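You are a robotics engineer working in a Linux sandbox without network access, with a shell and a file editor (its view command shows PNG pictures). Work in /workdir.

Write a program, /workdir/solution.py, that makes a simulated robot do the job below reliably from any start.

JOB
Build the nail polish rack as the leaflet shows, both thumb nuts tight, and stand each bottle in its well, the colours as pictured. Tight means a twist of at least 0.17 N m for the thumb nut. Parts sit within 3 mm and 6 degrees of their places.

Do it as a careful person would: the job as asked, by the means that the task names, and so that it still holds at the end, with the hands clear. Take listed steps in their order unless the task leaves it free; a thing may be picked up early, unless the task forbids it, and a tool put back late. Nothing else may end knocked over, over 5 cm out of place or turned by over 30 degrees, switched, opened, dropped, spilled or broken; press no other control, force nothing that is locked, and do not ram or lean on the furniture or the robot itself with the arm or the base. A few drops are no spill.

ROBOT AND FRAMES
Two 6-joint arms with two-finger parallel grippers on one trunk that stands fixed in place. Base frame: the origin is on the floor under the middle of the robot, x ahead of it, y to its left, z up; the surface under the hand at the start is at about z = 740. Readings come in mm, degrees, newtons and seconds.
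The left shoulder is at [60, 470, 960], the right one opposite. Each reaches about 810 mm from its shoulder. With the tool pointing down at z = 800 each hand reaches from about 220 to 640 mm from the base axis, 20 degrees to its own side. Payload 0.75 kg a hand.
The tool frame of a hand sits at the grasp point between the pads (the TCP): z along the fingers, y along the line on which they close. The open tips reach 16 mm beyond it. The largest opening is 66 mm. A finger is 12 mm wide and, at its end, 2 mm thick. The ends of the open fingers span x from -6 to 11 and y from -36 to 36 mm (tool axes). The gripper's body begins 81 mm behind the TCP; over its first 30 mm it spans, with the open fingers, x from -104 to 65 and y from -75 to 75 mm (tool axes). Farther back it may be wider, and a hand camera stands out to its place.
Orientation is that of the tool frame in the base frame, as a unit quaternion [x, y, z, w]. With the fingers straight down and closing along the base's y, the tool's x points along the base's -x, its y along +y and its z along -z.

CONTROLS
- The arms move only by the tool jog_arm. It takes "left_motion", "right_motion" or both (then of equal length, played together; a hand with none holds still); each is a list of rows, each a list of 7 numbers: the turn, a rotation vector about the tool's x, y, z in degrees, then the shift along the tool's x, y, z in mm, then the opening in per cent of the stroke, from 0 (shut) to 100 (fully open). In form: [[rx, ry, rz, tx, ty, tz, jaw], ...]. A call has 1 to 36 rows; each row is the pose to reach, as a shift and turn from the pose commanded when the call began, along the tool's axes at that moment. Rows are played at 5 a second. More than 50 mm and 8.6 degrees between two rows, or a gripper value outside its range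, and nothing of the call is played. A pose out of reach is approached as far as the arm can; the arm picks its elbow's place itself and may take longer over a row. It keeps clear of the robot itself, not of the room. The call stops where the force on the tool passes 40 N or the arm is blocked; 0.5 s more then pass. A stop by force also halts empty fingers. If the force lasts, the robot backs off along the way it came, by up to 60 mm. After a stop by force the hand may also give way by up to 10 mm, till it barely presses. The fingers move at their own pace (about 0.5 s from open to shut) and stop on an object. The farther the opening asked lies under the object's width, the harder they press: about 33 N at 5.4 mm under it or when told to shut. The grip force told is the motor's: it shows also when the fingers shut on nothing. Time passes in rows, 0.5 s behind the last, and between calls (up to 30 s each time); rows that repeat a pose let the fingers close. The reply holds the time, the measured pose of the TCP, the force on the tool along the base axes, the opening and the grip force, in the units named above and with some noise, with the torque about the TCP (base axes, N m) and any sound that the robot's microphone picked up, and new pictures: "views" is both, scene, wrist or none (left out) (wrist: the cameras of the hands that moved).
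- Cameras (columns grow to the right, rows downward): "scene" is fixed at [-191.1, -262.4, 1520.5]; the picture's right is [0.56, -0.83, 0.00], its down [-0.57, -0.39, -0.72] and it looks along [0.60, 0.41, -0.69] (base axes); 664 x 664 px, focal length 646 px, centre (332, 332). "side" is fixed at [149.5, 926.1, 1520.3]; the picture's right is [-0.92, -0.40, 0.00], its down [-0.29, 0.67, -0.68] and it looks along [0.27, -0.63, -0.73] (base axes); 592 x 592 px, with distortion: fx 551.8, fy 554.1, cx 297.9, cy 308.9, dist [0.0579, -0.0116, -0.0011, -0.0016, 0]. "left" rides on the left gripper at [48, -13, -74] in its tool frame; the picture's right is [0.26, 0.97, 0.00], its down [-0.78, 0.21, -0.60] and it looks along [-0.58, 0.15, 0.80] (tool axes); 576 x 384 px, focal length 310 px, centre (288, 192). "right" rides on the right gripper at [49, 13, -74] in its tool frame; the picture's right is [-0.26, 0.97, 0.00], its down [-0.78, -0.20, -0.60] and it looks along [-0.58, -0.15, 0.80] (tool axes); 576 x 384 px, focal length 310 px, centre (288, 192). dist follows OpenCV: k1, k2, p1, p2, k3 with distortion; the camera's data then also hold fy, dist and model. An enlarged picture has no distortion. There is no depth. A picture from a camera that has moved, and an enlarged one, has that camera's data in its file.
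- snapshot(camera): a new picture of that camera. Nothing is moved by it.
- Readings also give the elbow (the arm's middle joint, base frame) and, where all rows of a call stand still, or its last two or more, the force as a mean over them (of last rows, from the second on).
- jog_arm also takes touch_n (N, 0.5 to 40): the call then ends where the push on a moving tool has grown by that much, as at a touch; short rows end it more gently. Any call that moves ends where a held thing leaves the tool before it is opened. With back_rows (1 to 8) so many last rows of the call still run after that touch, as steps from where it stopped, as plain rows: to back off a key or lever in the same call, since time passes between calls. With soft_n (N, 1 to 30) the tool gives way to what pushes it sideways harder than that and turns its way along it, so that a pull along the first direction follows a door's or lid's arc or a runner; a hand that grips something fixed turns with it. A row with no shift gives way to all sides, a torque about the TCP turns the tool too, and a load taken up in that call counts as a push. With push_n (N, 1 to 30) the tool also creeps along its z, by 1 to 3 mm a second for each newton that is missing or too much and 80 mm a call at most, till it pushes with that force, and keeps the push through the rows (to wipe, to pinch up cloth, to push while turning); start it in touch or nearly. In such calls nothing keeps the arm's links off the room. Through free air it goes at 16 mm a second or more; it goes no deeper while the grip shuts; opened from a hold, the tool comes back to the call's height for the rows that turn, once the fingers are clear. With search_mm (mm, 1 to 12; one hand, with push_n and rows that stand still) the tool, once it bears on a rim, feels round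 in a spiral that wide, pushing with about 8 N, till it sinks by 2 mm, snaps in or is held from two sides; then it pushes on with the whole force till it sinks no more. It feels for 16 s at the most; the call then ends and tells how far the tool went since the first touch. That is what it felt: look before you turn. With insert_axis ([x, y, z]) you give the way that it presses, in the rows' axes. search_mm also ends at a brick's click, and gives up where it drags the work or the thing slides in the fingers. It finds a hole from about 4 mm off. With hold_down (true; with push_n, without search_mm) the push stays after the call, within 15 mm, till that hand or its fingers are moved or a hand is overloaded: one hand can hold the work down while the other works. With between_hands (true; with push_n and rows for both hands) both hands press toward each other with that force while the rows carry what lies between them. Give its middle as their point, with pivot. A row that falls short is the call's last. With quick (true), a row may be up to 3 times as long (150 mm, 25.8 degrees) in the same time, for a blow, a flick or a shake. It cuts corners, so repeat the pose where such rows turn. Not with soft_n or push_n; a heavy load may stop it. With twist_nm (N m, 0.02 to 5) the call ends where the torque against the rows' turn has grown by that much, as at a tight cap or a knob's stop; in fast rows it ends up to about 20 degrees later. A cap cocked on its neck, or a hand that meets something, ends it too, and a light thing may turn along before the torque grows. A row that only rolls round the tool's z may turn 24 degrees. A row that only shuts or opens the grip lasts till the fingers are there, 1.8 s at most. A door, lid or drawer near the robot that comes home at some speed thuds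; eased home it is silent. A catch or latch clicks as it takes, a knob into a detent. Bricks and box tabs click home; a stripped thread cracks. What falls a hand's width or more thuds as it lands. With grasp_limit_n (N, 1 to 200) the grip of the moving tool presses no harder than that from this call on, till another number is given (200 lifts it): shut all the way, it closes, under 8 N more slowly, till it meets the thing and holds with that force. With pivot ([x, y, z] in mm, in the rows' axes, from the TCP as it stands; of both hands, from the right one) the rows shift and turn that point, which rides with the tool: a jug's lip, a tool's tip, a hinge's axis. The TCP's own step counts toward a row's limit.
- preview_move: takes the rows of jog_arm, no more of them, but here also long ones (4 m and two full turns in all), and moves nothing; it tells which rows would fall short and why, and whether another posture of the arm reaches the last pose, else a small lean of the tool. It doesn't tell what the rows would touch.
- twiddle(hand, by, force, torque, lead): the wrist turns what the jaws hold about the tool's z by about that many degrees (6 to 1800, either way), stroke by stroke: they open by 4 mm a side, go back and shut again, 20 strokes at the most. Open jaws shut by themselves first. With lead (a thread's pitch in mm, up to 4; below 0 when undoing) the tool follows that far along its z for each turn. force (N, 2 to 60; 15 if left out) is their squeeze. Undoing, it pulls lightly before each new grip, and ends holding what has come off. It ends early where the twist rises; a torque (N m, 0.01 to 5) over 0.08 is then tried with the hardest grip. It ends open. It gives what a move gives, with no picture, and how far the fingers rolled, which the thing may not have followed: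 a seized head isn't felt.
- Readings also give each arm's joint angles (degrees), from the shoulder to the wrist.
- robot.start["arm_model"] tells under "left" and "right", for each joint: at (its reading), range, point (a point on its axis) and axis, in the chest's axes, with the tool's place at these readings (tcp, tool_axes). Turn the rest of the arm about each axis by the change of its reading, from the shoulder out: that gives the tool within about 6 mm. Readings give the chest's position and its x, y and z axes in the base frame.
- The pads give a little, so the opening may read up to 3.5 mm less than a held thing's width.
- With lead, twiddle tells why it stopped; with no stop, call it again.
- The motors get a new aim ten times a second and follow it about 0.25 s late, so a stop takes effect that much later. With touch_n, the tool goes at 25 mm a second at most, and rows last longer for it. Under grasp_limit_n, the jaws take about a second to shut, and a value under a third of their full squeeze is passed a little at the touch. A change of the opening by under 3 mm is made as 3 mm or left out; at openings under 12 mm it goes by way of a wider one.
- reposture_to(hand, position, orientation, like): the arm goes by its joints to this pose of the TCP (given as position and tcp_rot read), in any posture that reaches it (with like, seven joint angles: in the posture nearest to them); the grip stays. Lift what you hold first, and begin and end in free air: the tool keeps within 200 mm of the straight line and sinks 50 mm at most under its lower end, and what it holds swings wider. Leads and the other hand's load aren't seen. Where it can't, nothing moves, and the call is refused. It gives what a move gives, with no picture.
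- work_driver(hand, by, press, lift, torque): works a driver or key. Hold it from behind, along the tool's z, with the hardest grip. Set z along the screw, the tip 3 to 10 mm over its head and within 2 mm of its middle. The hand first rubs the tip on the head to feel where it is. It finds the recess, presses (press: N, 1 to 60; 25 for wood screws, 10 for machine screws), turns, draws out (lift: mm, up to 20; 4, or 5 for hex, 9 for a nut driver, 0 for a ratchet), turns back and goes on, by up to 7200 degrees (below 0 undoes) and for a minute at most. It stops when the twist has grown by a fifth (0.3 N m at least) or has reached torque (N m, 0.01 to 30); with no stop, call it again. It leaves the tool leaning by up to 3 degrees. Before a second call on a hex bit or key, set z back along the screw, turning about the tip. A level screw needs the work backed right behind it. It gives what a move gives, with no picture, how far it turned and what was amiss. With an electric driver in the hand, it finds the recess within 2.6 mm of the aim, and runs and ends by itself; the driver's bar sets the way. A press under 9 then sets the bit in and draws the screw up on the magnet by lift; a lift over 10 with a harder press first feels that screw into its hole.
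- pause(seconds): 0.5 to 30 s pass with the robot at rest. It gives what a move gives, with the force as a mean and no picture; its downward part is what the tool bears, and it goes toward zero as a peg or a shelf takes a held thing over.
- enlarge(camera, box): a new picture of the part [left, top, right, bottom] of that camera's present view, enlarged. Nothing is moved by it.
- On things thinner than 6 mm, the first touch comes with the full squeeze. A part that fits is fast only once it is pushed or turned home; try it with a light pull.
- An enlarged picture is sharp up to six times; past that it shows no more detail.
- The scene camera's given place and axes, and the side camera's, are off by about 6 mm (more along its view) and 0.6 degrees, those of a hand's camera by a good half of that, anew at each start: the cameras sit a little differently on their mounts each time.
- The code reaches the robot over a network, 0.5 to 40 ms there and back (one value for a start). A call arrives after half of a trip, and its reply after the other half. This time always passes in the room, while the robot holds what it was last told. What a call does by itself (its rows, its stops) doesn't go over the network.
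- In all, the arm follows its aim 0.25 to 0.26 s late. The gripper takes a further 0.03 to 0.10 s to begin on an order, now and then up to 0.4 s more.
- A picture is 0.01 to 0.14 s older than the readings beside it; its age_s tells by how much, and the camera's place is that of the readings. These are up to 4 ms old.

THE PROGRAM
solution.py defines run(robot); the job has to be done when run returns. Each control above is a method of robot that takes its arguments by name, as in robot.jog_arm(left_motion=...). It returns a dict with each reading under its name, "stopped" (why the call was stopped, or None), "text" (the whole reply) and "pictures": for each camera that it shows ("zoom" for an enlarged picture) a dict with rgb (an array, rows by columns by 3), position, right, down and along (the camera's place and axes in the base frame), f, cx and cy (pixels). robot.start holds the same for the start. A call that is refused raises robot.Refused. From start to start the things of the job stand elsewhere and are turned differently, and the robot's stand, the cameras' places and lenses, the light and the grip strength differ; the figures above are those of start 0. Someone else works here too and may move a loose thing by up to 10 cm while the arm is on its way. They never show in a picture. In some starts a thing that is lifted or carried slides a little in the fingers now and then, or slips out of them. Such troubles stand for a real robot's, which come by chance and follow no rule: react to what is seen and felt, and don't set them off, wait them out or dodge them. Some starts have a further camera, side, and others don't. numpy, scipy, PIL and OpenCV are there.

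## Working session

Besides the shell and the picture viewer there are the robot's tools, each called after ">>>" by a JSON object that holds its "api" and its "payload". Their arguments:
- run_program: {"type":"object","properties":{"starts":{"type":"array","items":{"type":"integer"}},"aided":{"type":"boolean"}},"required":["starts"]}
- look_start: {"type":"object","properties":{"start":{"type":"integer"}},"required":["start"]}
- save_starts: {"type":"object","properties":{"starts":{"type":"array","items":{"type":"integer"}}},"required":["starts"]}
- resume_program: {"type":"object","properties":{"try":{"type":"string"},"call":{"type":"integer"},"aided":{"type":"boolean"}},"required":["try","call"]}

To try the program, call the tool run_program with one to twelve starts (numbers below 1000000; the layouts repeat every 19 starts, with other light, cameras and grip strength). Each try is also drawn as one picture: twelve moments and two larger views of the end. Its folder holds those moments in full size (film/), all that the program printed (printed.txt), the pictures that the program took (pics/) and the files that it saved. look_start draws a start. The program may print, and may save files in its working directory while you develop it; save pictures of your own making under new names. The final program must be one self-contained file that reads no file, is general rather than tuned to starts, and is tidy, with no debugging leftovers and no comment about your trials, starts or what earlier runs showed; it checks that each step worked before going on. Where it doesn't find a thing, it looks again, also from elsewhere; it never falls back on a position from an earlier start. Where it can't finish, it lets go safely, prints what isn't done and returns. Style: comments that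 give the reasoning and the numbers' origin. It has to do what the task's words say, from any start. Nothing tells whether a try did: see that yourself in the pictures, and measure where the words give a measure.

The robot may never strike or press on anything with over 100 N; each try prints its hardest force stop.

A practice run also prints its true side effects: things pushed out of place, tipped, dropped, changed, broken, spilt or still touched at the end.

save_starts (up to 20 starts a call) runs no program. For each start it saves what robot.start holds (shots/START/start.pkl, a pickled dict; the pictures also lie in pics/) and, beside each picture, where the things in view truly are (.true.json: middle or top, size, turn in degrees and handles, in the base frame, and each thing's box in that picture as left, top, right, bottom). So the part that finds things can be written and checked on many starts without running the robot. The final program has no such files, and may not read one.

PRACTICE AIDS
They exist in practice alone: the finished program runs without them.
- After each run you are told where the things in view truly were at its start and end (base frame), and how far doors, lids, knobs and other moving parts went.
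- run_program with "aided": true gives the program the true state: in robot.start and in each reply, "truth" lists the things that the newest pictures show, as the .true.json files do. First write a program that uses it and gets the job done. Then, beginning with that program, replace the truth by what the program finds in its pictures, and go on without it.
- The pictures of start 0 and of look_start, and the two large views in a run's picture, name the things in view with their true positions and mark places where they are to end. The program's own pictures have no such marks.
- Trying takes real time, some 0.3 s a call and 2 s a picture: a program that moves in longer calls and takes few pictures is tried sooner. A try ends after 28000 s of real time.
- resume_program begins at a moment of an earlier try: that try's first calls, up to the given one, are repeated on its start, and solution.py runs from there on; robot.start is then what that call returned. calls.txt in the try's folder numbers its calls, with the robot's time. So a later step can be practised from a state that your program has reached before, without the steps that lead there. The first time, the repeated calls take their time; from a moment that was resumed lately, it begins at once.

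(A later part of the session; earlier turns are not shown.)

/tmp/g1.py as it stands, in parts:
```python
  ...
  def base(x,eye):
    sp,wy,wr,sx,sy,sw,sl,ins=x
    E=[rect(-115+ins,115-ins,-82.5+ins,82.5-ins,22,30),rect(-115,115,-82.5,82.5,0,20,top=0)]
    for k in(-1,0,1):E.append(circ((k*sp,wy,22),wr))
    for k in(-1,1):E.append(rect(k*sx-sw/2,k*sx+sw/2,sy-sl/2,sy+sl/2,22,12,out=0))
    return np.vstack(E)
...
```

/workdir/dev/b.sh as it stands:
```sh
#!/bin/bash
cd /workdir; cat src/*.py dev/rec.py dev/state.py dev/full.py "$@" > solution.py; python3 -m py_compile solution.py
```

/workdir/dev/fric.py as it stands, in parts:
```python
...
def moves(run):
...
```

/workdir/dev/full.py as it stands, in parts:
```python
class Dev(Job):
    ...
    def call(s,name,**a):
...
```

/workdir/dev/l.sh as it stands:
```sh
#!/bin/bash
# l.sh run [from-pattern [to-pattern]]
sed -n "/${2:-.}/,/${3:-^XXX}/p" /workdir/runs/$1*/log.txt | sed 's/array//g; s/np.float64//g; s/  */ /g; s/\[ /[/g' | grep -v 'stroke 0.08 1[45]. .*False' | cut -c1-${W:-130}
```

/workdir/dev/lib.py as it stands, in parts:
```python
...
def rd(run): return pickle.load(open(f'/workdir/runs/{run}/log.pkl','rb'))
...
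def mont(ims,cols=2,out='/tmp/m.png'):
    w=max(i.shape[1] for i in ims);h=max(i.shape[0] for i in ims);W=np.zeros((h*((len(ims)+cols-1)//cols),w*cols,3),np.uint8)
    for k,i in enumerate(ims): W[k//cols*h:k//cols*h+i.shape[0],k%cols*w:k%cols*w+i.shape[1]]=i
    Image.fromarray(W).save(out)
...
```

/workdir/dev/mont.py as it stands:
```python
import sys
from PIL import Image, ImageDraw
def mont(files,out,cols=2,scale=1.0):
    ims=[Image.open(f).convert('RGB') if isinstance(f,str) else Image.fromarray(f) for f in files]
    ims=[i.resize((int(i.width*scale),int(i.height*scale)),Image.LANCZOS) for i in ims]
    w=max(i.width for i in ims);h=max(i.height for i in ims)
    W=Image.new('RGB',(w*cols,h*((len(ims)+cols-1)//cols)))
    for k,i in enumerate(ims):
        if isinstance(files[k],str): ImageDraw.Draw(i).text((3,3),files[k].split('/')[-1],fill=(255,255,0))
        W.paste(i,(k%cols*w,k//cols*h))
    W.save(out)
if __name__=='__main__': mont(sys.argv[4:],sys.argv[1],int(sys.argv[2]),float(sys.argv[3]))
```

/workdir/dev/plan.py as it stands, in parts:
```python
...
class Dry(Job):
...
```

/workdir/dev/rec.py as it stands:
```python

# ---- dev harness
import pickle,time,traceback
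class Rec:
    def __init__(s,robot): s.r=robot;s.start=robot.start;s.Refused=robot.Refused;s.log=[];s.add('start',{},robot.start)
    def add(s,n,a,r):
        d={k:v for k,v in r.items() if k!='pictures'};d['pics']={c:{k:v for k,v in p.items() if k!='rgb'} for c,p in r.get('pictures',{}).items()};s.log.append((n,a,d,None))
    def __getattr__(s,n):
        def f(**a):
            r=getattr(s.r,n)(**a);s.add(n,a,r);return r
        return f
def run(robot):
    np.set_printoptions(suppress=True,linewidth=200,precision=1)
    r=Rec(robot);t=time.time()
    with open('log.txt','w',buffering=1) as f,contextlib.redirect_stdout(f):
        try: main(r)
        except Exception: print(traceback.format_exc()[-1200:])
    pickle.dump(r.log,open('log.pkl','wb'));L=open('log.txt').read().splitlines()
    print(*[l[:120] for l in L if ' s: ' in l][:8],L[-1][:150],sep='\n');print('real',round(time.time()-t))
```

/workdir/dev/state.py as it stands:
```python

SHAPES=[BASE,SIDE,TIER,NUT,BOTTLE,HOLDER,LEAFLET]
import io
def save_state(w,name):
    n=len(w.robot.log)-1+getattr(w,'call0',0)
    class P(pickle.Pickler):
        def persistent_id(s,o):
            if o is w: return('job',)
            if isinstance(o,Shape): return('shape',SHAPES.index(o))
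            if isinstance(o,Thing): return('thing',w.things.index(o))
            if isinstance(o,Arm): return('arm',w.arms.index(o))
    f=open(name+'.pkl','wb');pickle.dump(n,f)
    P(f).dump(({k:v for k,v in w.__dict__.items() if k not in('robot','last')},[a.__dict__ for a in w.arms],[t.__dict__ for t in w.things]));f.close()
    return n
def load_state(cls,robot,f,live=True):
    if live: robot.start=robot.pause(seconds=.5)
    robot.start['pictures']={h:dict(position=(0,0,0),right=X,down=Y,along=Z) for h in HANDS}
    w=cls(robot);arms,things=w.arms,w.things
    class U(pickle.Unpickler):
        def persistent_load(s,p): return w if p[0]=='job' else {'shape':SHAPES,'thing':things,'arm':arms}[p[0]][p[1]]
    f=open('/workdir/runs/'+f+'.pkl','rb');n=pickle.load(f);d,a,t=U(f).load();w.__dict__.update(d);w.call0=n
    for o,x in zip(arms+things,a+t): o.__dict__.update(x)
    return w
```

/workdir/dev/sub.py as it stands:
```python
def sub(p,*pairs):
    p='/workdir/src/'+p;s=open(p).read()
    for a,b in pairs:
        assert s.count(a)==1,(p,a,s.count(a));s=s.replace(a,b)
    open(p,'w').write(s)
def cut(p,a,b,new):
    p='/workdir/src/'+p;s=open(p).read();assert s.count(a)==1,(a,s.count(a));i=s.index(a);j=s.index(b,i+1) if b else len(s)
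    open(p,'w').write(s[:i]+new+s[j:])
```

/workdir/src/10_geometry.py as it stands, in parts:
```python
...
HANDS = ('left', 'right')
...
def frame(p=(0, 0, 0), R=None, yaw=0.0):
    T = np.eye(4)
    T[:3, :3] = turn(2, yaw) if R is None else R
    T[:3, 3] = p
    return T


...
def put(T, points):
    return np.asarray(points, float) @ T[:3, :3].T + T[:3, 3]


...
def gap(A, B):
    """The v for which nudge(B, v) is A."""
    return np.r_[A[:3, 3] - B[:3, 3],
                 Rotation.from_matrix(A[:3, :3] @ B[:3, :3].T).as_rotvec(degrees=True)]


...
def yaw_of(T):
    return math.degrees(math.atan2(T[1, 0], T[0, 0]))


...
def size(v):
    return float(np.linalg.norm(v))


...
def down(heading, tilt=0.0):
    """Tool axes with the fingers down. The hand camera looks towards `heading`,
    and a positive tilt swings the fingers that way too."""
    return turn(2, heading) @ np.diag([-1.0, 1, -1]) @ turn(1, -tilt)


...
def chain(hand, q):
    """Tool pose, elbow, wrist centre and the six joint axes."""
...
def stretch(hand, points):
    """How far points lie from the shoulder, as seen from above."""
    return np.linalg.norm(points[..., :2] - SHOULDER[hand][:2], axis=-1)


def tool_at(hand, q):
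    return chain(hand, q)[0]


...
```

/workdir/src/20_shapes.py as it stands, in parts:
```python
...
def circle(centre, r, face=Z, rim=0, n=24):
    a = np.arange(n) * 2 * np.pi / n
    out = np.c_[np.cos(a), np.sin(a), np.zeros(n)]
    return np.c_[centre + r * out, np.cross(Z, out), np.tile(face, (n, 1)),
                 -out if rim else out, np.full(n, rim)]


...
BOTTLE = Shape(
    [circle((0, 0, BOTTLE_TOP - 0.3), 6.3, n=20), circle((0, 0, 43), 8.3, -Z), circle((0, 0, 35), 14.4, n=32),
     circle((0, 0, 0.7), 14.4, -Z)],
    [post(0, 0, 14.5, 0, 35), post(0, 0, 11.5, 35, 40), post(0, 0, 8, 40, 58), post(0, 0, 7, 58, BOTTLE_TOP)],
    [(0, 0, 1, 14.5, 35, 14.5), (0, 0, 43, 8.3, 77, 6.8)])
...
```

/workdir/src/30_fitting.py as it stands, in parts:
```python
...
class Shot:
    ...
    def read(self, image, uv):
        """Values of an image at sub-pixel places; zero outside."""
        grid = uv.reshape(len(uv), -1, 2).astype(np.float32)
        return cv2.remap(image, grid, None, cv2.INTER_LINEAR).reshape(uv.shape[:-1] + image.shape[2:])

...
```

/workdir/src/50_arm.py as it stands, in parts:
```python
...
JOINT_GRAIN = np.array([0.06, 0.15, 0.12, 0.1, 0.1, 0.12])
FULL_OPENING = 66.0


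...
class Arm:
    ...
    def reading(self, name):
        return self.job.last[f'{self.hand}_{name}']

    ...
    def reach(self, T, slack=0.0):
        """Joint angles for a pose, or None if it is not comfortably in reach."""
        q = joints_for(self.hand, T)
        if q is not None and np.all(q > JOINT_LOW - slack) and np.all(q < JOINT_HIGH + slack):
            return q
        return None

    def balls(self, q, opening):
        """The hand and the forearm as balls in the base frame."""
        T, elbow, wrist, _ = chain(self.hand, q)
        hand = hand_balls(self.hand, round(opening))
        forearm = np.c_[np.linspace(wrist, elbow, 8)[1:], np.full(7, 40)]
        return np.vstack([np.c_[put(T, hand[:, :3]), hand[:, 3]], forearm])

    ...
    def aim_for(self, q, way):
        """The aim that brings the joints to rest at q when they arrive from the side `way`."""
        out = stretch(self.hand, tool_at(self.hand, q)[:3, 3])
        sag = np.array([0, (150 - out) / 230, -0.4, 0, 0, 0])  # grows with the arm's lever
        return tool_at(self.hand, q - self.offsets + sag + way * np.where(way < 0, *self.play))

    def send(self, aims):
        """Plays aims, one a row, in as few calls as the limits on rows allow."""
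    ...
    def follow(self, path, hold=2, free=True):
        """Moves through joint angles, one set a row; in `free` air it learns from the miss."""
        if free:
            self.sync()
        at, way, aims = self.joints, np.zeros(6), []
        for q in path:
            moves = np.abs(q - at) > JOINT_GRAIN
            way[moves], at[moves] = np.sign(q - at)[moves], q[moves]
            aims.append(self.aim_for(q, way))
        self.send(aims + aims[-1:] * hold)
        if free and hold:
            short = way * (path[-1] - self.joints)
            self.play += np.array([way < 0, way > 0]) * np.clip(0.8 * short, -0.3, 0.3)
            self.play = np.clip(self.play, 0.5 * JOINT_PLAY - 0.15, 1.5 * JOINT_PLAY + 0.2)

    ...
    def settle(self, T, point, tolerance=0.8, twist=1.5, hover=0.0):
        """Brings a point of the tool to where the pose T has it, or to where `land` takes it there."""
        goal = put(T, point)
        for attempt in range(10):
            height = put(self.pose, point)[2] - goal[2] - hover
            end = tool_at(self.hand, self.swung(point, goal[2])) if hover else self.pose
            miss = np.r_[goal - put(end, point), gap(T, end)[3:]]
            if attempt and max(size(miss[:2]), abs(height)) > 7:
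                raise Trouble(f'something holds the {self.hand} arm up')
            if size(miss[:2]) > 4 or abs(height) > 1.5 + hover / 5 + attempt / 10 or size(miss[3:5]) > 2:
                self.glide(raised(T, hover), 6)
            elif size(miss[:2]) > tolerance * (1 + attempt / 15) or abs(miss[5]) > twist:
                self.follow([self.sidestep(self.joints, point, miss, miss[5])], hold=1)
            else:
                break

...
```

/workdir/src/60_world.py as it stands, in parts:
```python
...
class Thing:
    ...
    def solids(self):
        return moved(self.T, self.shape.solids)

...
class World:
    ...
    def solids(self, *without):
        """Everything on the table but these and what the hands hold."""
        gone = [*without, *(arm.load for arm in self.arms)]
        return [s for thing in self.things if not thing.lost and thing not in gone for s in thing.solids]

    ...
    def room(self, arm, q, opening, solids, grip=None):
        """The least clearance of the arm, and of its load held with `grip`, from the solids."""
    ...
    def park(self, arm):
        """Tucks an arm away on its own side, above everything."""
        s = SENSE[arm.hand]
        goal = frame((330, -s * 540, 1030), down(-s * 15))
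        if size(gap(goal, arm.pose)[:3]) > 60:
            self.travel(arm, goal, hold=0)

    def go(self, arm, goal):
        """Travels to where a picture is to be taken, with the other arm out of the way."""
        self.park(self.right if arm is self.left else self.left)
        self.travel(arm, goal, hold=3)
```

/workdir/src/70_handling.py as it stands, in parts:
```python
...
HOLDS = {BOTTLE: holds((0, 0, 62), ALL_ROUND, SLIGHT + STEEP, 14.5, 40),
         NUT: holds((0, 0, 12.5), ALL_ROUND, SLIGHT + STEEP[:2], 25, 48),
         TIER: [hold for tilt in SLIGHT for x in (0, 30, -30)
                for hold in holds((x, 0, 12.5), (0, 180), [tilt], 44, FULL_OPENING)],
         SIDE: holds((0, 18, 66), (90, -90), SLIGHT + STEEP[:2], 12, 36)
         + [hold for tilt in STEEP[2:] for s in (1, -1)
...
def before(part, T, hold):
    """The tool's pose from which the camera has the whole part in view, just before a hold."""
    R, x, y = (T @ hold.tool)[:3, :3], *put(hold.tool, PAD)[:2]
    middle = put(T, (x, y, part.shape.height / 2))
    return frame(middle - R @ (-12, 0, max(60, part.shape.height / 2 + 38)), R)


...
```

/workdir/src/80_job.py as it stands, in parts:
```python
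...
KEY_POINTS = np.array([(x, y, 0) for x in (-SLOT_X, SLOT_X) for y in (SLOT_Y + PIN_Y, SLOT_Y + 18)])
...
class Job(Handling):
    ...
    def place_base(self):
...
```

```bash
cd /workdir; cat > /tmp/t.py <<'EOF'
__name__='x';exec(open('/workdir/dev/fric.py').read())
log=rd('027_start41')
print('parked left')
for c in range(657,690,3):
    d=log[c][2]
    if 'time' in d: print(c,d['time'],d['left_joint angles'],d['left_position'],d['left_contact_force'])
M=moves('027_start41')
print('still calls')
n=0
for x in M:
    if abs(x['Q']-x['Q'][0]).max()<.03 and n<40: n+=1;print(x['call'],x['hand'][0],len(x['Q'])-1,x['open'],(x['q']-x['q0']).round(1),(x['q']-x['Q'][-1]).round(1))
EOF
python3 /tmp/t.py | sed 's/  */ /g; s/\[ /[/g'
```

```text
parked left
657 1110.7 [-14.3, -15.1, 0.0, 112.0, -1.2, 83.4, -1.9] [326.7, 542.1, 1029.6] [1.8, 1.2, 0.5]
660 1114.7 [-14.3, -15.2, 0.0, 112.0, -1.2, 83.4, -1.9] [326.6, 542.1, 1029.8] [1.7, 0.3, 0.1]
663 1117.9 [-14.3, -15.2, 0.0, 112.0, -1.2, 83.4, -1.9] [326.6, 542.2, 1029.8] [1.6, 0.6, 0.1]
666 1120.8 [-14.3, -15.3, 0.0, 112.0, -1.2, 83.4, -1.9] [326.5, 542.2, 1030.0] [1.6, 1.0, -0.1]
669 1123.9 [-14.3, -15.3, 0.0, 112.0, -1.2, 83.4, -1.9] [326.5, 542.2, 1030.1] [1.4, 0.3, 0.0]
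672 1128.4 [-14.3, -15.3, 0.0, 112.0, -1.2, 83.4, -1.9] [326.2, 542.3, 1030.7] [1.7, 1.5, -0.5]
675 1132.9 [-14.3, -15.4, 0.0, 112.0, -1.2, 83.4, -1.9] [326.2, 542.3, 1030.9] [1.8, 0.3, 0.7]
678 1136.2 [-14.3, -15.4, 0.0, 112.0, -1.2, 83.4, -1.9] [326.1, 542.3, 1031.0] [0.8, -0.4, -0.1]
681 1139.2 [-14.3, -15.4, 0.0, 112.0, -1.2, 83.4, -1.9] [326.1, 542.3, 1031.1] [1.2, 0.2, -1.1]
684 1142.2 [-14.3, -15.5, 0.0, 112.0, -1.2, 83.4, -1.9] [326.1, 542.3, 1031.2] [1.2, -0.2, -0.5]
still calls
53 l 2 13.9 [0. -0.1 -0.1 -0.1 0.2 0. ] [-0. 1.7 0.3 -0. 0.2 -0. ]
56 l 2 13.9 [0. 0.1 0.1 0. 0. 0. ] [-0.1 0. 0.2 -0. 0.1 -0.1]
61 l 2 28.1 [0. 0. 0. -0.2 -0.2 0. ] [-0.1 0.9 0.5 0. -0.2 -0.4]
69 l 2 23.5 [0. 0. 0. 0.2 0.2 0. ] [0.1 1.2 0.3 -0.1 0.1 0.2]
76 l 2 37.4 [0.1 0. -0.1 -0.3 -0.2 0.5] [0.1 0.9 0.3 -0.1 -0.1 0.3]
85 l 2 13.3 [0. 0.1 -0.1 0. 0. 0. ] [-0.1 0.2 1. -0. -0.2 0. ]
95 l 2 25.2 [0. 0. -0.2 0. 0.2 0. ] [-0. 0.9 0.1 -0.1 0.5 0.2]
113 l 2 11.0 [0. 0. 0. -0.1 -0.1 0. ] [-0.2 0.2 0. 0.1 0. -0.2]
116 l 2 11.0 [0. 0. 0. 0. 0. 0.] [-0. 0.4 -0.2 -0.1 0.4 0.1]
130 l 2 24.9 [0. 0. -0.1 0. 0. 0. ] [0.1 1.8 0. -0. 0.5 -0. ]
140 l 2 11.0 [0.1 0. 0. -0.4 -0.2 0.4] [0.1 0.1 0.4 -0. 0.2 0.3]
155 l 2 24.9 [0. 0. 0. 0. -0.5 -0.1] [0.1 1. 0.3 -0.2 -0.3 0.1]
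164 l 2 43.5 [0. 0. 0. 0. 0. 0.1] [-0.2 1.4 0.4 -0.3 -0.1 0. ]
175 l 2 57.4 [0. 0. 0. 0. 0. 0.] [0. 1.5 0.4 -0. 0. -0.1]
183 l 2 43.5 [0. 0.1 -0.1 0. 0. -0.1] [0.2 0.4 0.6 -0.2 0.1 0.1]
239 l 2 57.4 [0. 0. 0. 0. 0. 0.] [0. 1.4 0.3 -0. 0. 0. ]
247 l 2 23.5 [-0.1 -0.1 0. 0.2 0.1 -0.3] [0. 1.8 0.7 0.3 -0.3 -0.5]
263 l 2 34.5 [0. 0. 0. -0.2 -0.1 0. ] [0.2 0.6 0.2 -0.2 0. 0.2]
266 l 2 23.2 [-0.1 0. 0. 0.1 0. -0.1] [-0. 2.6 0.3 0.1 -0. -0.1]
268 l 2 34.2 [0. 0. 0. 0.1 -0.1 0. ] [0.1 2.5 -0.1 0. 0.5 0.1]
273 l 2 23.2 [0.1 0. 0.1 0.1 -0.1 0. ] [0. 1.7 0.8 0.2 -0.2 -0. ]
275 l 2 34.2 [0. 0. 0. 0. 0. -0.5] [0. 1.7 0.6 -0. -0.1 0.1]
280 l 2 23.2 [0. 0. -0.1 0.1 0.1 0. ] [0. 1.7 0.3 0.2 0.2 -0. ]
282 l 2 34.2 [0. 0. 0. 0. 0. 0.] [0. 1.7 0.4 0.1 0.1 0.2]
287 l 2 23.2 [0. -0.1 0.2 0. -0.2 0. ] [0.2 2.9 -0.2 -0.1 0.2 -0.1]
289 l 2 34.2 [0. -0.1 0.4 0. -0.4 -0.1] [-0. 2.6 0.4 0.1 -0.3 0. ]
293 l 2 23.2 [0.1 0.1 -0.1 0. 0.1 0. ] [0.1 0.5 0.2 0.1 -0.1 0.2]
295 l 2 34.2 [0. 0. 0. 0. 0.1 -0.3] [-0. 0.6 0.2 0.1 -0.1 0.1]
297 l 2 23.2 [0.1 0. 0. -0.1 0. 0.1] [0.1 0.8 -0.1 0.1 0.3 -0.2]
299 l 2 34.2 [0. 0. 0.4 0.1 -0.5 -0.4] [0.1 0.8 0.4 -0. -0.3 0.1]
308 l 2 23.2 [0. 0. 0. 0.1 0. 0.1] [0.1 1.7 -0.7 0. 0.6 -0.2]
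315 l 2 23.8 [0. 0. -0.2 -0.1 0.2 0. ] [0.1 1.7 1.1 -0.2 -0.3 0.1]
327 l 2 23.5 [0. 0. 0. -0.2 0. 0.2] [-0.1 1.9 0.4 -0. 0.1 -0.3]
336 l 2 34.5 [0. 0. 0. -0.2 0. -0.1] [0. 0. 0.3 -0.2 -0.1 0.4]
341 l 2 23.5 [0. 0. 0. 0.1 -0.2 0.1] [0. 1. 0.4 0. 0.4 0.1]
343 l 2 34.5 [-0.1 0. 0. 0. -0.3 -0.7] [0. 1. 0.5 -0.1 -0.2 -0.3]
346 l 2 23.5 [0. 0. 0. 0. 0.1 -0.1] [0. 1. 0.4 -0.1 -0.3 -0.1]
348 l 2 34.5 [0. 0. 0. 0. 0. -0.3] [0. 1. 0.4 -0. -0.1 0.2]
352 l 2 23.5 [0. 0. 0. 0. 0. 0.] [0. 1. 0.4 0. -0.4 -0. ]
354 l 2 34.2 [0. 0. 0. 0. 0. -0.1] [0. 1. 0.3 -0.2 -0.1 0.6]
```

```bash
cd /workdir; cat > dev/e1.py <<'EOF'

def main(robot):
    w=load_state(Dev,robot,'027_start41/s_0');a=w.left
    T=frame((380,150,900),down(-40));w.go(a,T);q=a.joints;aim=a.aim_for(q,0)
    def rep(aim):
        a.aim=aim;w.call('reposture_to',hand='left',position=aim[:3,3].tolist(),orientation=Rotation.from_matrix(aim[:3,:3]).as_quat().tolist(),like=list(a.reading('joint angles')))
    def show(n): print(n,w.last['time'],(a.joints-q).round(2)*10,gap(a.pose,tool_at('left',q))[:3],w.last['stopped'] or '')
    for k in range(14): a.send([aim]);show('jog1')
    for k in range(5): a.send([aim]*6);show('jog6')
    for k in range(10): rep(aim);show('rep')
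    for k in range(8):
        way=np.array([1,0,0,1,1,1])*(1 if k%2 else -1);rep(a.aim_for(q+way*.4,way));show('rep+-')
    for k in range(8):
        way=np.array([1,0,0,1,1,1])*(1 if k%2 else -1);a.send([a.aim_for(q+way*.4,way)]*2);show('jog+-')
    for k in range(6):
        way=np.array([0,1,0,0,0,0])*(1 if k%2 else -1);rep(a.aim_for(q+way*.5,way));show('repS')
EOF
dev/b.sh dev/e1.py
```

```text
(no output)
```

>>> {"api": "resume_program", "payload": {"try": "027_start41", "call": 98}}

```text
start 41: the program ran to its end; ended at 231 s after 53 calls; force stops 0; side effects: none; picture: runs/028_start41/film.png
truly, at the start (base frame, mm): rack base middle [517.0, 83.0, 751.0], turned 93.0 degrees; stepped rack side middle [441.0, 339.0, 804.0], turned -83.0 degrees; rack tier middle [624.0, 585.0, 749.0], turned -159.0 degrees; stepped rack side middle [449.0, 274.0, 804.0], turned -83.0 degrees; rack tier middle [529.0, 413.0, 749.0], turned 174.0 degrees; red nail polish middle [337.0, -265.0, 779.0], turned -57.0 degrees; pink nail polish middle [483.0, -253.0, 779.0], turned -7.0 degrees; white nail polish middle [463.0, -192.0, 779.0], turned 44.0 degrees; orange nail polish middle [685.0, -181.0, 779.0], turned 119.0 degrees; yellow nail polish middle [654.0, 185.0, 779.0], turned 143.0 degrees; green nail polish middle [557.0, -285.0, 779.0], turned -150.0 degrees; blue nail polish middle [308.0, -19.0, 779.0], turned -49.0 degrees; purple nail polish middle [461.0, -128.0, 779.0], turned -85.0 degrees; black nail polish middle [647.0, 124.0, 779.0], turned -12.0 degrees; thumb nut middle [377.0, 198.0, 746.0], turned 7.0 degrees; thumb nut middle [285.0, 319.0, 746.0], turned 159.0 degrees
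truly, at the end (base frame, mm): rack base middle [343.0, 84.0, 751.0], turned 94.0 degrees; stepped rack side middle [441.0, 339.0, 804.0], turned -83.0 degrees; rack tier middle [624.0, 585.0, 749.0], turned -159.0 degrees; stepped rack side middle [449.0, 274.0, 804.0], turned -83.0 degrees; rack tier middle [529.0, 413.0, 749.0], turned 174.0 degrees; red nail polish middle [337.0, -265.0, 779.0], turned -57.0 degrees; pink nail polish middle [483.0, -253.0, 779.0], turned -7.0 degrees; white nail polish middle [463.0, -192.0, 779.0], turned 44.0 degrees; orange nail polish middle [685.0, -181.0, 779.0], turned 119.0 degrees; yellow nail polish middle [654.0, 185.0, 779.0], turned 143.0 degrees; green nail polish middle [557.0, -285.0, 779.0], turned -150.0 degrees; blue nail polish middle [399.0, 549.0, 779.0], turned 26.0 degrees; purple nail polish middle [461.0, -128.0, 779.0], turned -85.0 degrees; black nail polish middle [647.0, 124.0, 779.0], turned -12.0 degrees; thumb nut middle [333.0, 258.0, 746.0], turned 6.0 degrees; thumb nut middle [285.0, 319.0, 746.0], turned 159.0 degrees
repS 230.8 [ 0.7  1.6 -0.5  0.4  0.5 -2.3] [-0.6 -0.4 -1.1] 
real 47
```

```bash
cd /workdir; dev/l.sh 028
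```

```text
jog1 187.3 [-0. 0.2 -6.6 0. 2.5 -0.4] [1.9 -1.8 3. ] 
jog1 188.0 [0. 0.4 -7.6 -0.1 3.8 -0.4] [1.9 -1.9 3.4] 
jog1 188.7 [-0.1 0.2 -7.6 -0. 3.5 -0.4] [2.1 -1.9 3.5] 
jog1 189.4 [0.2 0.5 -8. 0.1 3.3 -0.3] [2. -2.3 3.5] 
jog1 190.2 [0.2 0.5 -8.1 0.1 3.2 -0.3] [2.1 -2.4 3.6] 
jog1 190.9 [0.2 0.7 -8.5 0.1 3.6 -0.3] [2.1 -2.5 3.7] 
jog1 191.6 [0.2 0.9 -9. 0.1 4.1 -0.3] [2.2 -2.5 3.7] 
jog1 192.4 [0.2 0.8 -9.1 0.1 4.1 -0.3] [2.3 -2.5 3.8] 
jog1 193.1 [0.2 0.7 -9.1 0.1 4.1 -0.3] [2.3 -2.5 3.9] 
jog1 193.8 [0.2 0.8 -9.3 0.1 4. -0.3] [2.3 -2.6 3.9] 
jog1 194.6 [0.2 0.9 -9.7 0.1 4.4 -0.3] [2.4 -2.6 4. ] 
jog1 195.3 [0.1 1. -9.8 0.1 4.3 -0.4] [2.5 -2.6 4. ] 
jog1 196.0 [0.1 1. -9.8 0.1 4.3 -0.4] [2.5 -2.6 4. ] 
jog1 196.7 [-0. 1. -9.9 0. 4.3 -0.4] [2.6 -2.6 4.1] 
jog6 198.5 [-0.1 1. -10. -0. 4.2 -0.4] [2.7 -2.6 4.1] 
jog6 200.2 [0.1 0.9 -10. -0.6 4.3 -0.3] [2.8 -2.6 4.2] 
jog6 201.9 [0. 1.2 -10.5 -0.6 4.5 -0.3] [2.9 -2.6 4.2] 
jog6 203.7 [0. 1.5 -11. -0.6 5.2 -0.3] [2.9 -2.6 4.2] 
jog6 205.4 [-0. 1.6 -11.1 -0.6 5.2 -0.3] [3. -2.6 4.2] 
rep 206.1 [0. 1.4 -7.3 -0.6 4.1 -0.3] [1.8 -1.5 2.4] 
rep 206.9 [-0. 1.5 -7. -0.7 4.2 -0.3] [1.7 -1.4 2.3] 
rep 207.6 [-0. 1.5 -6.8 -0.7 4.2 -0.3] [1.6 -1.3 2.2] 
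rep 208.3 [0. 1.1 -6.1 -0.6 3.8 -0.3] [1.4 -1.2 2.1] 
rep 209.0 [-0. 1.1 -6. -0.7 3.8 -0.3] [1.5 -1.1 2. ] 
rep 209.8 [0. 1.2 -6. -0.8 4.2 -0.3] [1.3 -1. 2. ] 
rep 210.5 [-0.2 1. -6. -0.9 4.3 -0.3] [1.5 -0.8 2.2] 
rep 211.2 [-0.2 1. -5.9 -0.9 4.3 -0.3] [1.4 -0.7 2.1] 
rep 211.9 [-0.2 0.8 -5.5 -0.9 4. -0.3] [1.4 -0.7 2.1] 
rep 212.7 [-0.2 0.8 -5.3 -0.9 4. -0.3] [1.3 -0.6 2. ] 
rep+- 213.4 [-2.6 0.8 -5. -3. -0.7 -1.2] [4.2 0.2 1.9] 
rep+- 214.2 [3.8 0.9 -1.8 3.2 -0.5 2.9] [-2.1 -3.6 0.2] 
rep+- 214.9 [-2.1 0.7 -1.9 -3.7 -2.4 -1.3] [3.3 0.8 0.4] 
rep+- 215.7 [4.6 0.8 -1.7 1.4 2.6 3. ] [-3. -2.9 0.1] 
rep+- 216.4 [-2.7 0.6 -1.6 -2.2 -4.2 -3. ] [3.6 0.5 0.3] 
rep+- 217.2 [3.8 0.5 -1.3 4.3 0.3 0.7] [-2.8 -3.5 0.2] 
rep+- 217.9 [-2. 0.5 -1.5 -4.2 -3. -1.2] [3.4 0.8 0.3] 
rep+- 218.6 [4.3 0.5 -1.6 1.9 2.4 1.8] [-2.9 -2.8 0.4] 
jog+- 219.6 [-3.3 0.5 -1.2 -1.9 -4.7 -4.2] [3.9 0.8 0.2] 
jog+- 220.5 [4. 0.2 -0.7 4.2 1.5 0.1] [-3.3 -3.1 0.2] 
jog+- 221.4 [-1.7 0.2 -1.1 -3.7 -1.5 -1.1] [2.6 1. 0.4] 
jog+- 222.4 [5.2 -0.1 -0.9 2. 4.3 2.8] [-4.1 -2.7 0.6] 
jog+- 223.3 [-4.1 -0.2 -1.1 -2.6 -4.9 -5.1] [4.5 1.3 0.7] 
jog+- 224.2 [3.9 0. -0.9 3.1 0.9 4.8] [-2.8 -3. 0.4] 
jog+- 225.2 [-4.2 0. -1. -0.1 -4.8 -7.3] [4. 0.9 0.5] 
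jog+- 226.1 [5.3 -0.4 -0.3 0.9 1.1 6.8] [-3.3 -3.1 0.5] 
repS 226.8 [2.2 -2.1 -0.6 0.5 1.2 3.8] [-1.3 -1.5 2. ] 
repS 227.6 [1.1 3.5 -0.8 -0.5 0.8 1.9] [-0.7 -0.3 -2.4] 
repS 228.4 [1. -5.5 -0.8 -0.5 -0.6 1.8] [0.4 -1.3 4.8] 
repS 229.2 [0.6 1.9 -0.9 -0.1 -0.6 -0.2] [0.1 -0.7 -1.1] 
repS 230.0 [0.5 -1.5 -0.9 -0.9 1.6 -1.1] [-0. -0.2 1.6] 
repS 230.8 [0.7 1.6 -0.5 0.4 0.5 -2.3] [-0.6 -0.4 -1.1] 
```

```bash
cd /workdir; cat > dev/e1.py <<'EOF'

def main(robot):
    w=load_state(Dev,robot,'027_start41/s_0');a=w.right;w.park(w.left)
    def rep(aim):
        a.aim=aim;w.call('reposture_to',hand=a.hand,position=aim[:3,3].tolist(),orientation=Rotation.from_matrix(aim[:3,:3]).as_quat().tolist(),like=list(a.reading('joint angles')))
    def jog(aim): a.send([aim]*2)
    def show(n): print(n,((a.joints-q)*100).round().astype(int),gap(a.pose,tool_at(a.hand,q))[:3],w.last['stopped'] or '')
    q=np.array([50,50,47,18,69,-64.]);w.go(a,tool_at('right',q));q=a.joints
    S=np.array([0,1,0,0,0,0])
    for n,f in (('jog',jog),('rep',rep),('jog',jog)):
        for k in range(10): f(a.aim_for(q+S*(.7 if k%2 else -.7),0));show(n+' in band')
    for n,f in (('rep',rep),('jog',jog)):
        for k in range(10):
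            way=S*(1 if k%2 else -1);f(a.aim_for(q+way*.6,way));show(n+' shoulder')
EOF
dev/b.sh dev/e1.py
```

```text
(no output)
```

>>> {"api": "resume_program", "payload": {"try": "027_start41", "call": 98}}

```text
start 41: the program ran to its end; ended at 237 s after 53 calls; force stops 0; side effects: none; picture: runs/029_start41/film.png
truly, at the start (base frame, mm): rack base middle [517.0, 83.0, 751.0], turned 93.0 degrees; stepped rack side middle [441.0, 339.0, 804.0], turned -83.0 degrees; rack tier middle [624.0, 585.0, 749.0], turned -159.0 degrees; stepped rack side middle [449.0, 274.0, 804.0], turned -83.0 degrees; rack tier middle [529.0, 413.0, 749.0], turned 174.0 degrees; red nail polish middle [337.0, -265.0, 779.0], turned -57.0 degrees; pink nail polish middle [483.0, -253.0, 779.0], turned -7.0 degrees; white nail polish middle [463.0, -192.0, 779.0], turned 44.0 degrees; orange nail polish middle [685.0, -181.0, 779.0], turned 119.0 degrees; yellow nail polish middle [654.0, 185.0, 779.0], turned 143.0 degrees; green nail polish middle [557.0, -285.0, 779.0], turned -150.0 degrees; blue nail polish middle [308.0, -19.0, 779.0], turned -49.0 degrees; purple nail polish middle [461.0, -128.0, 779.0], turned -85.0 degrees; black nail polish middle [647.0, 124.0, 779.0], turned -12.0 degrees; thumb nut middle [377.0, 198.0, 746.0], turned 7.0 degrees; thumb nut middle [285.0, 319.0, 746.0], turned 159.0 degrees
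truly, at the end (base frame, mm): rack base middle [343.0, 84.0, 751.0], turned 94.0 degrees; stepped rack side middle [441.0, 339.0, 804.0], turned -83.0 degrees; rack tier middle [624.0, 585.0, 749.0], turned -159.0 degrees; stepped rack side middle [449.0, 274.0, 804.0], turned -83.0 degrees; rack tier middle [529.0, 413.0, 749.0], turned 174.0 degrees; red nail polish middle [337.0, -265.0, 779.0], turned -57.0 degrees; pink nail polish middle [483.0, -253.0, 779.0], turned -7.0 degrees; white nail polish middle [463.0, -192.0, 779.0], turned 44.0 degrees; orange nail polish middle [685.0, -181.0, 779.0], turned 119.0 degrees; yellow nail polish middle [654.0, 185.0, 779.0], turned 143.0 degrees; green nail polish middle [557.0, -285.0, 779.0], turned -150.0 degrees; blue nail polish middle [399.0, 549.0, 779.0], turned 26.0 degrees; purple nail polish middle [461.0, -128.0, 779.0], turned -85.0 degrees; black nail polish middle [647.0, 124.0, 779.0], turned -12.0 degrees; thumb nut middle [333.0, 258.0, 746.0], turned 6.0 degrees; thumb nut middle [285.0, 319.0, 746.0], turned 159.0 degrees
jog shoulder [  5  20 -12 -24  12   2] [-0.  -0.3 -1.7] 
real 56
```

```bash
cd /workdir; dev/l.sh 029
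```

```text
jog in band [5 1 -2 2 -21 1] [0.1 0.9 0.2] 
jog in band [6 1 -5 -15 -6 3] [0.1 0.3 0.1] 
jog in band [5 -1 -5 -5 -4 3] [-0.1 0.4 0.4] 
jog in band [6 -7 56 -18 -32 0] [-0.6 -0.8 -2.5] 
jog in band [7 -6 45 -19 8 0] [-1.5 -1.4 -2.3] 
jog in band [6 -13 29 -18 12 -8] [-1. -1. -0.6] 
jog in band [7 -12 2 -16 54 -7] [-1.5 -1.1 0.6] 
jog in band [5 -10 -21 -19 18 12] [0.1 0.2 2. ] 
jog in band [6 -13 -15 -15 18 13] [-0.2 0.2 2. ] 
jog in band [7 -13 -22 -28 29 14] [-0. -0.1 2.2] 
rep in band [5 -13 -23 -16 30 10] [-0.2 0.1 2.5] 
rep in band [7 -15 -13 -29 10 1] [0.3 0.1 2. ] 
rep in band [5 -15 -13 -16 11 -10] [0.1 0.2 2.2] 
rep in band [5 -16 -14 -24 9 -12] [0.3 0.2 2.2] 
rep in band [6 -23 -22 -27 49 -9] [-0.4 -0.5 3.2] 
rep in band [6 -21 -29 -6 32 1] [-0.3 0.5 3.7] 
rep in band [2 -24 -43 -8 69 -1] [-0.5 -0.2 4.6] 
rep in band [2 -24 37 -7 -51 -8] [0.5 0.3 0.6] 
rep in band [4 -23 28 -16 -2 -7] [-0.5 -0.6 0.6] 
rep in band [4 -26 27 -16 -18 -10] [0. -0.2 1.1] 
jog in band [5 -23 -52 -16 60 -18] [-0.1 0.2 5. ] 
jog in band [1 -25 -54 -35 31 1] [1.4 0.4 5.4] 
jog in band [-2 -25 -61 -29 43 -1] [1.5 0.2 5.8] 
jog in band [0 -25 -62 -10 43 -8] [0.9 0.8 6. ] 
jog in band [-2 -28 -95 -13 80 -4] [1. 0.7 8.1] 
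jog in band [0 -26 -46 -20 27 -21] [1.1 0.5 5.1] 
jog in band [1 -26 -46 -7 48 -10] [0.2 0.3 5.1] 
jog in band [1 -27 -42 -29 41 21] [0.8 -0.1 4.9] 
jog in band [1 -29 -34 -29 52 22] [0.3 -0.5 4.5] 
jog in band [1 -28 3 -25 -2 17] [0.7 -0.3 2.6] 
rep shoulder [2 -40 8 -6 -2 12] [0.1 0.2 3.8] 
rep shoulder [0 -25 15 -18 -21 8] [0.7 -0.1 1.8] 
rep shoulder [0 -57 12 -27 -5 11] [0.8 -0.3 5.1] 
rep shoulder [0 -22 15 -28 -13 9] [0.8 -0.5 1.3] 
rep shoulder [0 -59 15 -27 -10 11] [0.9 -0.2 5.2] 
rep shoulder [3 -3 15 -34 -14 12] [0.6 -0.6 -0.7] 
rep shoulder [1 -87 17 -15 -21 13] [1. 0.5 8.3] 
rep shoulder [3 -13 20 -24 -18 9] [0.4 -0.4 0.2] 
rep shoulder [1 -59 20 -24 -4 11] [0.5 -0.4 4.9] 
rep shoulder [1 -16 16 -28 -9 9] [0.6 -0.6 0.5] 
jog shoulder [1 -131 89 -28 -49 5] [0.5 -0.8 8.8] 
jog shoulder [2 -18 66 -6 -19 2] [-1. -1.3 -2. ] 
jog shoulder [3 -20 -41 -18 21 8] [0.8 0.7 4.3] 
jog shoulder [5 -3 -26 -15 5 4] [0.5 0.7 1.8] 
jog shoulder [13 -52 -22 -26 9 14] [0.1 1.1 6.5] 
jog shoulder [15 44 -22 -16 -8 -7] [-0.6 1. -3.5] 
jog shoulder [9 -76 -15 -20 -9 -22] [0.8 1.4 9. ] 
jog shoulder [3 -11 39 -6 1 -8] [-1. -1. -1.2] 
jog shoulder [4 -79 36 -26 11 13] [-0.3 -0.9 6. ] 
jog shoulder [5 20 -12 -24 12 2] [-0. -0.3 -1.7] 
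```

```bash
cd /workdir; cat > dev/e1.py <<'EOF'

def main(robot):
    w=load_state(Dev,robot,'027_start41/s_0');a=w.right;w.park(w.left)
    q=np.array([50,50,47,18,69,-64.]);w.go(a,tool_at('right',q));q=a.joints
    S=np.array([0,1,0,0,0,0])
    for amp,rows in ((.02,1),(.06,1),(.15,1),(.4,1),(.4,8),(.06,8),(.06,1),(1,1)):
        Q=[];last=0
        for k in range(14):
            to=amp*(1 if k%2 else -1)
            a.send([a.aim_for(q+S*x,0) for x in np.linspace(last,to,rows+1)[1:]]);last=to;Q.append(a.joints)
        D=np.diff(Q,axis=0);print(amp,rows,'rms step',(100*np.sqrt((D[1:]**2).mean(0))).round(),'sd',(100*np.std(Q[1:],0)).round(),(100*(np.array(Q)[:,2]-q[2])).round().astype(int))
EOF
dev/b.sh dev/e1.py
```

```text
(no output)
```

>>> {"api": "resume_program", "payload": {"try": "027_start41", "call": 98}}

```text
start 41: the program ran to its end; ended at 315 s after 115 calls; force stops 0; side effects: none; picture: runs/030_start41/film.png
truly, at the start (base frame, mm): rack base middle [517.0, 83.0, 751.0], turned 93.0 degrees; stepped rack side middle [441.0, 339.0, 804.0], turned -83.0 degrees; rack tier middle [624.0, 585.0, 749.0], turned -159.0 degrees; stepped rack side middle [449.0, 274.0, 804.0], turned -83.0 degrees; rack tier middle [529.0, 413.0, 749.0], turned 174.0 degrees; red nail polish middle [337.0, -265.0, 779.0], turned -57.0 degrees; pink nail polish middle [483.0, -253.0, 779.0], turned -7.0 degrees; white nail polish middle [463.0, -192.0, 779.0], turned 44.0 degrees; orange nail polish middle [685.0, -181.0, 779.0], turned 119.0 degrees; yellow nail polish middle [654.0, 185.0, 779.0], turned 143.0 degrees; green nail polish middle [557.0, -285.0, 779.0], turned -150.0 degrees; blue nail polish middle [308.0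, -19.0, 779.0], turned -49.0 degrees; purple nail polish middle [461.0, -128.0, 779.0], turned -85.0 degrees; black nail polish middle [647.0, 124.0, 779.0], turned -12.0 degrees; thumb nut middle [377.0, 198.0, 746.0], turned 7.0 degrees; thumb nut middle [285.0, 319.0, 746.0], turned 159.0 degrees
truly, at the end (base frame, mm): rack base middle [343.0, 84.0, 751.0], turned 94.0 degrees; stepped rack side middle [441.0, 339.0, 804.0], turned -83.0 degrees; rack tier middle [624.0, 585.0, 749.0], turned -159.0 degrees; stepped rack side middle [449.0, 274.0, 804.0], turned -83.0 degrees; rack tier middle [529.0, 413.0, 749.0], turned 174.0 degrees; red nail polish middle [337.0, -265.0, 779.0], turned -57.0 degrees; pink nail polish middle [483.0, -253.0, 779.0], turned -7.0 degrees; white nail polish middle [463.0, -192.0, 779.0], turned 44.0 degrees; orange nail polish middle [685.0, -181.0, 779.0], turned 119.0 degrees; yellow nail polish middle [654.0, 185.0, 779.0], turned 143.0 degrees; green nail polish middle [557.0, -285.0, 779.0], turned -150.0 degrees; blue nail polish middle [399.0, 549.0, 779.0], turned 26.0 degrees; purple nail polish middle [461.0, -128.0, 779.0], turned -85.0 degrees; black nail polish middle [647.0, 124.0, 779.0], turned -12.0 degrees; thumb nut middle [333.0, 258.0, 746.0], turned 6.0 degrees; thumb nut middle [285.0, 319.0, 746.0], turned 159.0 degrees
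1 1 rms step [ 5.  4. 37.  8. 39. 18.] sd [ 9.  4. 30. 11. 22. 26.] [-38 -38 -24  15  -1   2 -11  61   8  75  32  22  11  28]
real 106
```

```bash
cd /workdir; W=200 dev/l.sh 030
```

```text
0.02 1 rms step [1. 2. 6. 2. 5. 2.] sd [1. 5. 13. 1. 11. 2.] [-18 38 38 38 38 40 37 31 31 28 27 8 7 1]
0.06 1 rms step [1. 2. 8. 2. 8. 2.] sd [1. 4. 11. 1. 11. 1.] [0 0 -2 -3 -9 -9 -4 18 18 21 19 11 11 3]
0.15 1 rms step [1. 2. 18. 3. 32. 8.] sd [1. 4. 15. 4. 18. 8.] [1 -8 -10 -9 -12 10 -23 10 -12 15 21 19 16 19]
0.4 1 rms step [5. 3. 34. 14. 25. 19.] sd [6. 3. 34. 11. 21. 21.] [19 43 29 77 63 58 -34 -20 9 19 19 11 1 -36]
0.4 8 rms step [1. 2. 53. 13. 45. 15.] sd [1. 3. 44. 8. 36. 11.] [2 -18 -82 17 41 38 3 -22 -59 19 20 -79 -79 -54]
0.06 8 rms step [1. 1. 27. 3. 13. 2.] sd [2. 3. 21. 5. 10. 4.] [-52 -52 -52 -10 -10 -26 -18 -20 -20 -20 20 11 -50 -17]
0.06 1 rms step [0. 1. 7. 0. 3. 1.] sd [1. 2. 15. 1. 7. 2.] [-8 -8 -8 -16 -20 -27 -49 -49 -49 -50 -48 -41 -38 -37]
1 1 rms step [5. 4. 37. 8. 39. 18.] sd [9. 4. 30. 11. 22. 26.] [-38 -38 -24 15 -1 2 -11 61 8 75 32 22 11 28]
```

```bash
cd /workdir; cat > /tmp/e.py <<'EOF'
exec(open('/workdir/dev/sub.py').read())
sub('50_arm.py',
("""            self.play += np.array([way < 0, way > 0]) * np.clip(0.8 * short, -0.3, 0.3)
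""","""            self.play += np.array([way < 0, way > 0]) * LEARNING * np.clip(short, -0.5, 0.5)
"""),
("FULL_OPENING = 66.0\n","""# Each move also ends about a millimetre off by chance, so only the shoulder's large play is learnt fast.
LEARNING = np.array([0.1, 0.5, 0.15, 0.1, 0.1, 0.1])
FULL_OPENING = 66.0
"""),
("max(size(miss[:2]), abs(height)) > 7:","max(size(miss[:2]), abs(height)) > 13:"))
EOF
python3 /tmp/e.py
cat > /tmp/t.py <<'EOF'
__name__='x';exec(open('/workdir/dev/fric.py').read())
for run in('027_start38','027_start41','027_start42'):
  M=moves(run)
  for hand in HANDS:
    m=[x for x in M if x['hand']==hand and x['hold']>=2];o=[]
    for jn in range(6):
      R={1:[],-1:[]}
      for x in m:
        dq=x['q'][jn]-x['q0'][jn];d=np.diff(x['Q'][:,jn]);d=d[abs(d)>.05]
        if abs(dq)<.6 or not len(d) or (np.sign(d[-3:])!=np.sign(dq)).any() or abs(x['F'][2])>5: continue
        T,e,w,_=chain(hand,x['q']);R[int(np.sign(dq))].append((stretch(hand,w)-450,x['q'][jn]-x['Q'][-1,jn]))
      if jn==1:
        o.append('sh '+' '.join(f'{np.polyval(np.polyfit(*np.array(R[s]).T,1),[-150,0,100]).round(2)}' for s in(1,-1)))
      else: o.append('%.2f/%.2f'%tuple(np.median(np.array(R[s])[:,1]) for s in(1,-1)))
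    print(run[-2:],hand[0],*o)
EOF
python3 /tmp/t.py
cat > dev/map.py <<'EOF'
__name__='x';exec(open('/workdir/dev/plan.py').read())
def themap(j,extra=(),S=.55):
    im=np.full((int(720*S),int(1400*S),3),255,np.uint8);P=lambda p:(int((760-p[1])*S),int((840-p[0])*S))
    for y in(470,-470): cv2.circle(im,P((60,y)),int(570*S),(255,150,150),1)
    def box(sol,c):
        for T,h,r in sol:
            if r and abs(T[2,2])>.9: cv2.circle(im,P(T[:2,3]),int(h[0]*S),c,1)
            else: cv2.polylines(im,[cv2.convexHull(np.array([P(p) for p in put(T,h*np.array(list(itertools.product((1,-1),repeat=3))))]))],True,c,1)
    box(j.table or [],(160,)*3)
    for t in j.things:
        if t.T is not None: box(t.solids,(0,0,0));cv2.putText(im,t.name[:4],P(t.T[:2,3]),0,.35,(0,0,200))
    for p in put(j.base.T,KEY_POINTS): cv2.circle(im,P(p),2,(255,0,0),-1)
    box(extra,(0,170,0));return im
if len(sys.argv)>1 and sys.argv[0].endswith('map.py'): mont([themap(Dry(int(L))) for L in sys.argv[1:]])
EOF
python3 dev/map.py 12 18
```

```text
38 l -0.16/0.10 sh [0.02 0.3  0.48] [1.49 2.27 2.79] 0.01/0.87 -0.18/0.10 -0.29/0.24 -0.12/0.21
38 r -0.25/0.07 sh [0.21 0.38 0.49] [1.43 2.39 3.02] -0.11/0.57 -0.26/0.01 -0.02/0.28 -0.13/-0.00
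41 l -0.11/0.11 sh [0.02 0.25 0.4 ] [2.13 2.57 2.87] -0.10/0.68 -0.13/0.00 -0.13/0.28 -0.01/0.02
41 r -0.06/0.11 sh [-0.63 -0.35 -0.16] [1.53 2.03 2.37] 0.40/1.27 -0.09/0.14 0.11/0.47 -0.05/0.09
42 l -0.08/0.14 sh [-0.06  0.2   0.37] [1.84 2.47 2.89] -0.05/0.55 -0.01/0.12 -0.13/0.26 -0.15/-0.07
42 r -0.03/0.15 sh [0.36 0.43 0.48] [1.22 2.54 3.41] -0.01/0.57 -0.25/-0.03 -0.11/-0.01 0.25/0.29
```

View /tmp/m.png

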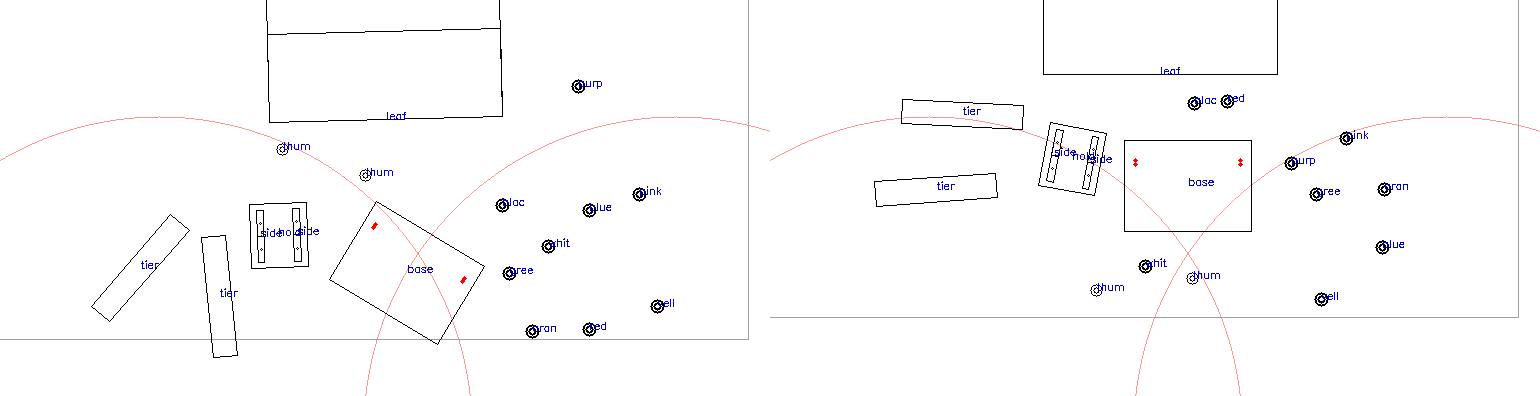

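```bash
cd /workdir; cat > /tmp/t.py <<'EOF'
exec(open('/workdir/dev/map.py').read())
j=Dry(18);p=[t for t in j.parts if 'black' in t.name][0];print(p.T[:3,3],[stretch(h,p.T[:3,3]) for h in HANDS])
def rep():
  for a in j.arms:
    o=[]
    for h in HOLDS[BOTTLE]:
        q=a.reach(p.T@h.tool);hi=a.reach(before(p,p.T,h),2)
        if q is not None and hi is not None: o.append((h.tilt,round(yaw_of(p.T@h.tool)),round(q[2]),round(q[4]),round(j.room(a,q,40,j.solids(p))),round((lambda b:(b[:,2]-1.3*b[:,3]).min()-740)(a.balls(q,40)))))
    print(a.hand,o)
rep();j.place_base();print(j.log);rep()
EOF
python3 /tmp/t.py; python3 dev/mont.py /tmp/m.png 2 1 shots/18/pics/*scene.png shots/12/pics/*scene.png
```

```text
[651. -11. 740.] [np.float64(761.998687662912), np.float64(748.3060871060718)]
left []
right []
['Lthu>(375,315)', 'Lthu>(418,375)', 'Lwhi>(410,450)', 'SLIDEl0(350,140,0;207)']
left []
right []
```

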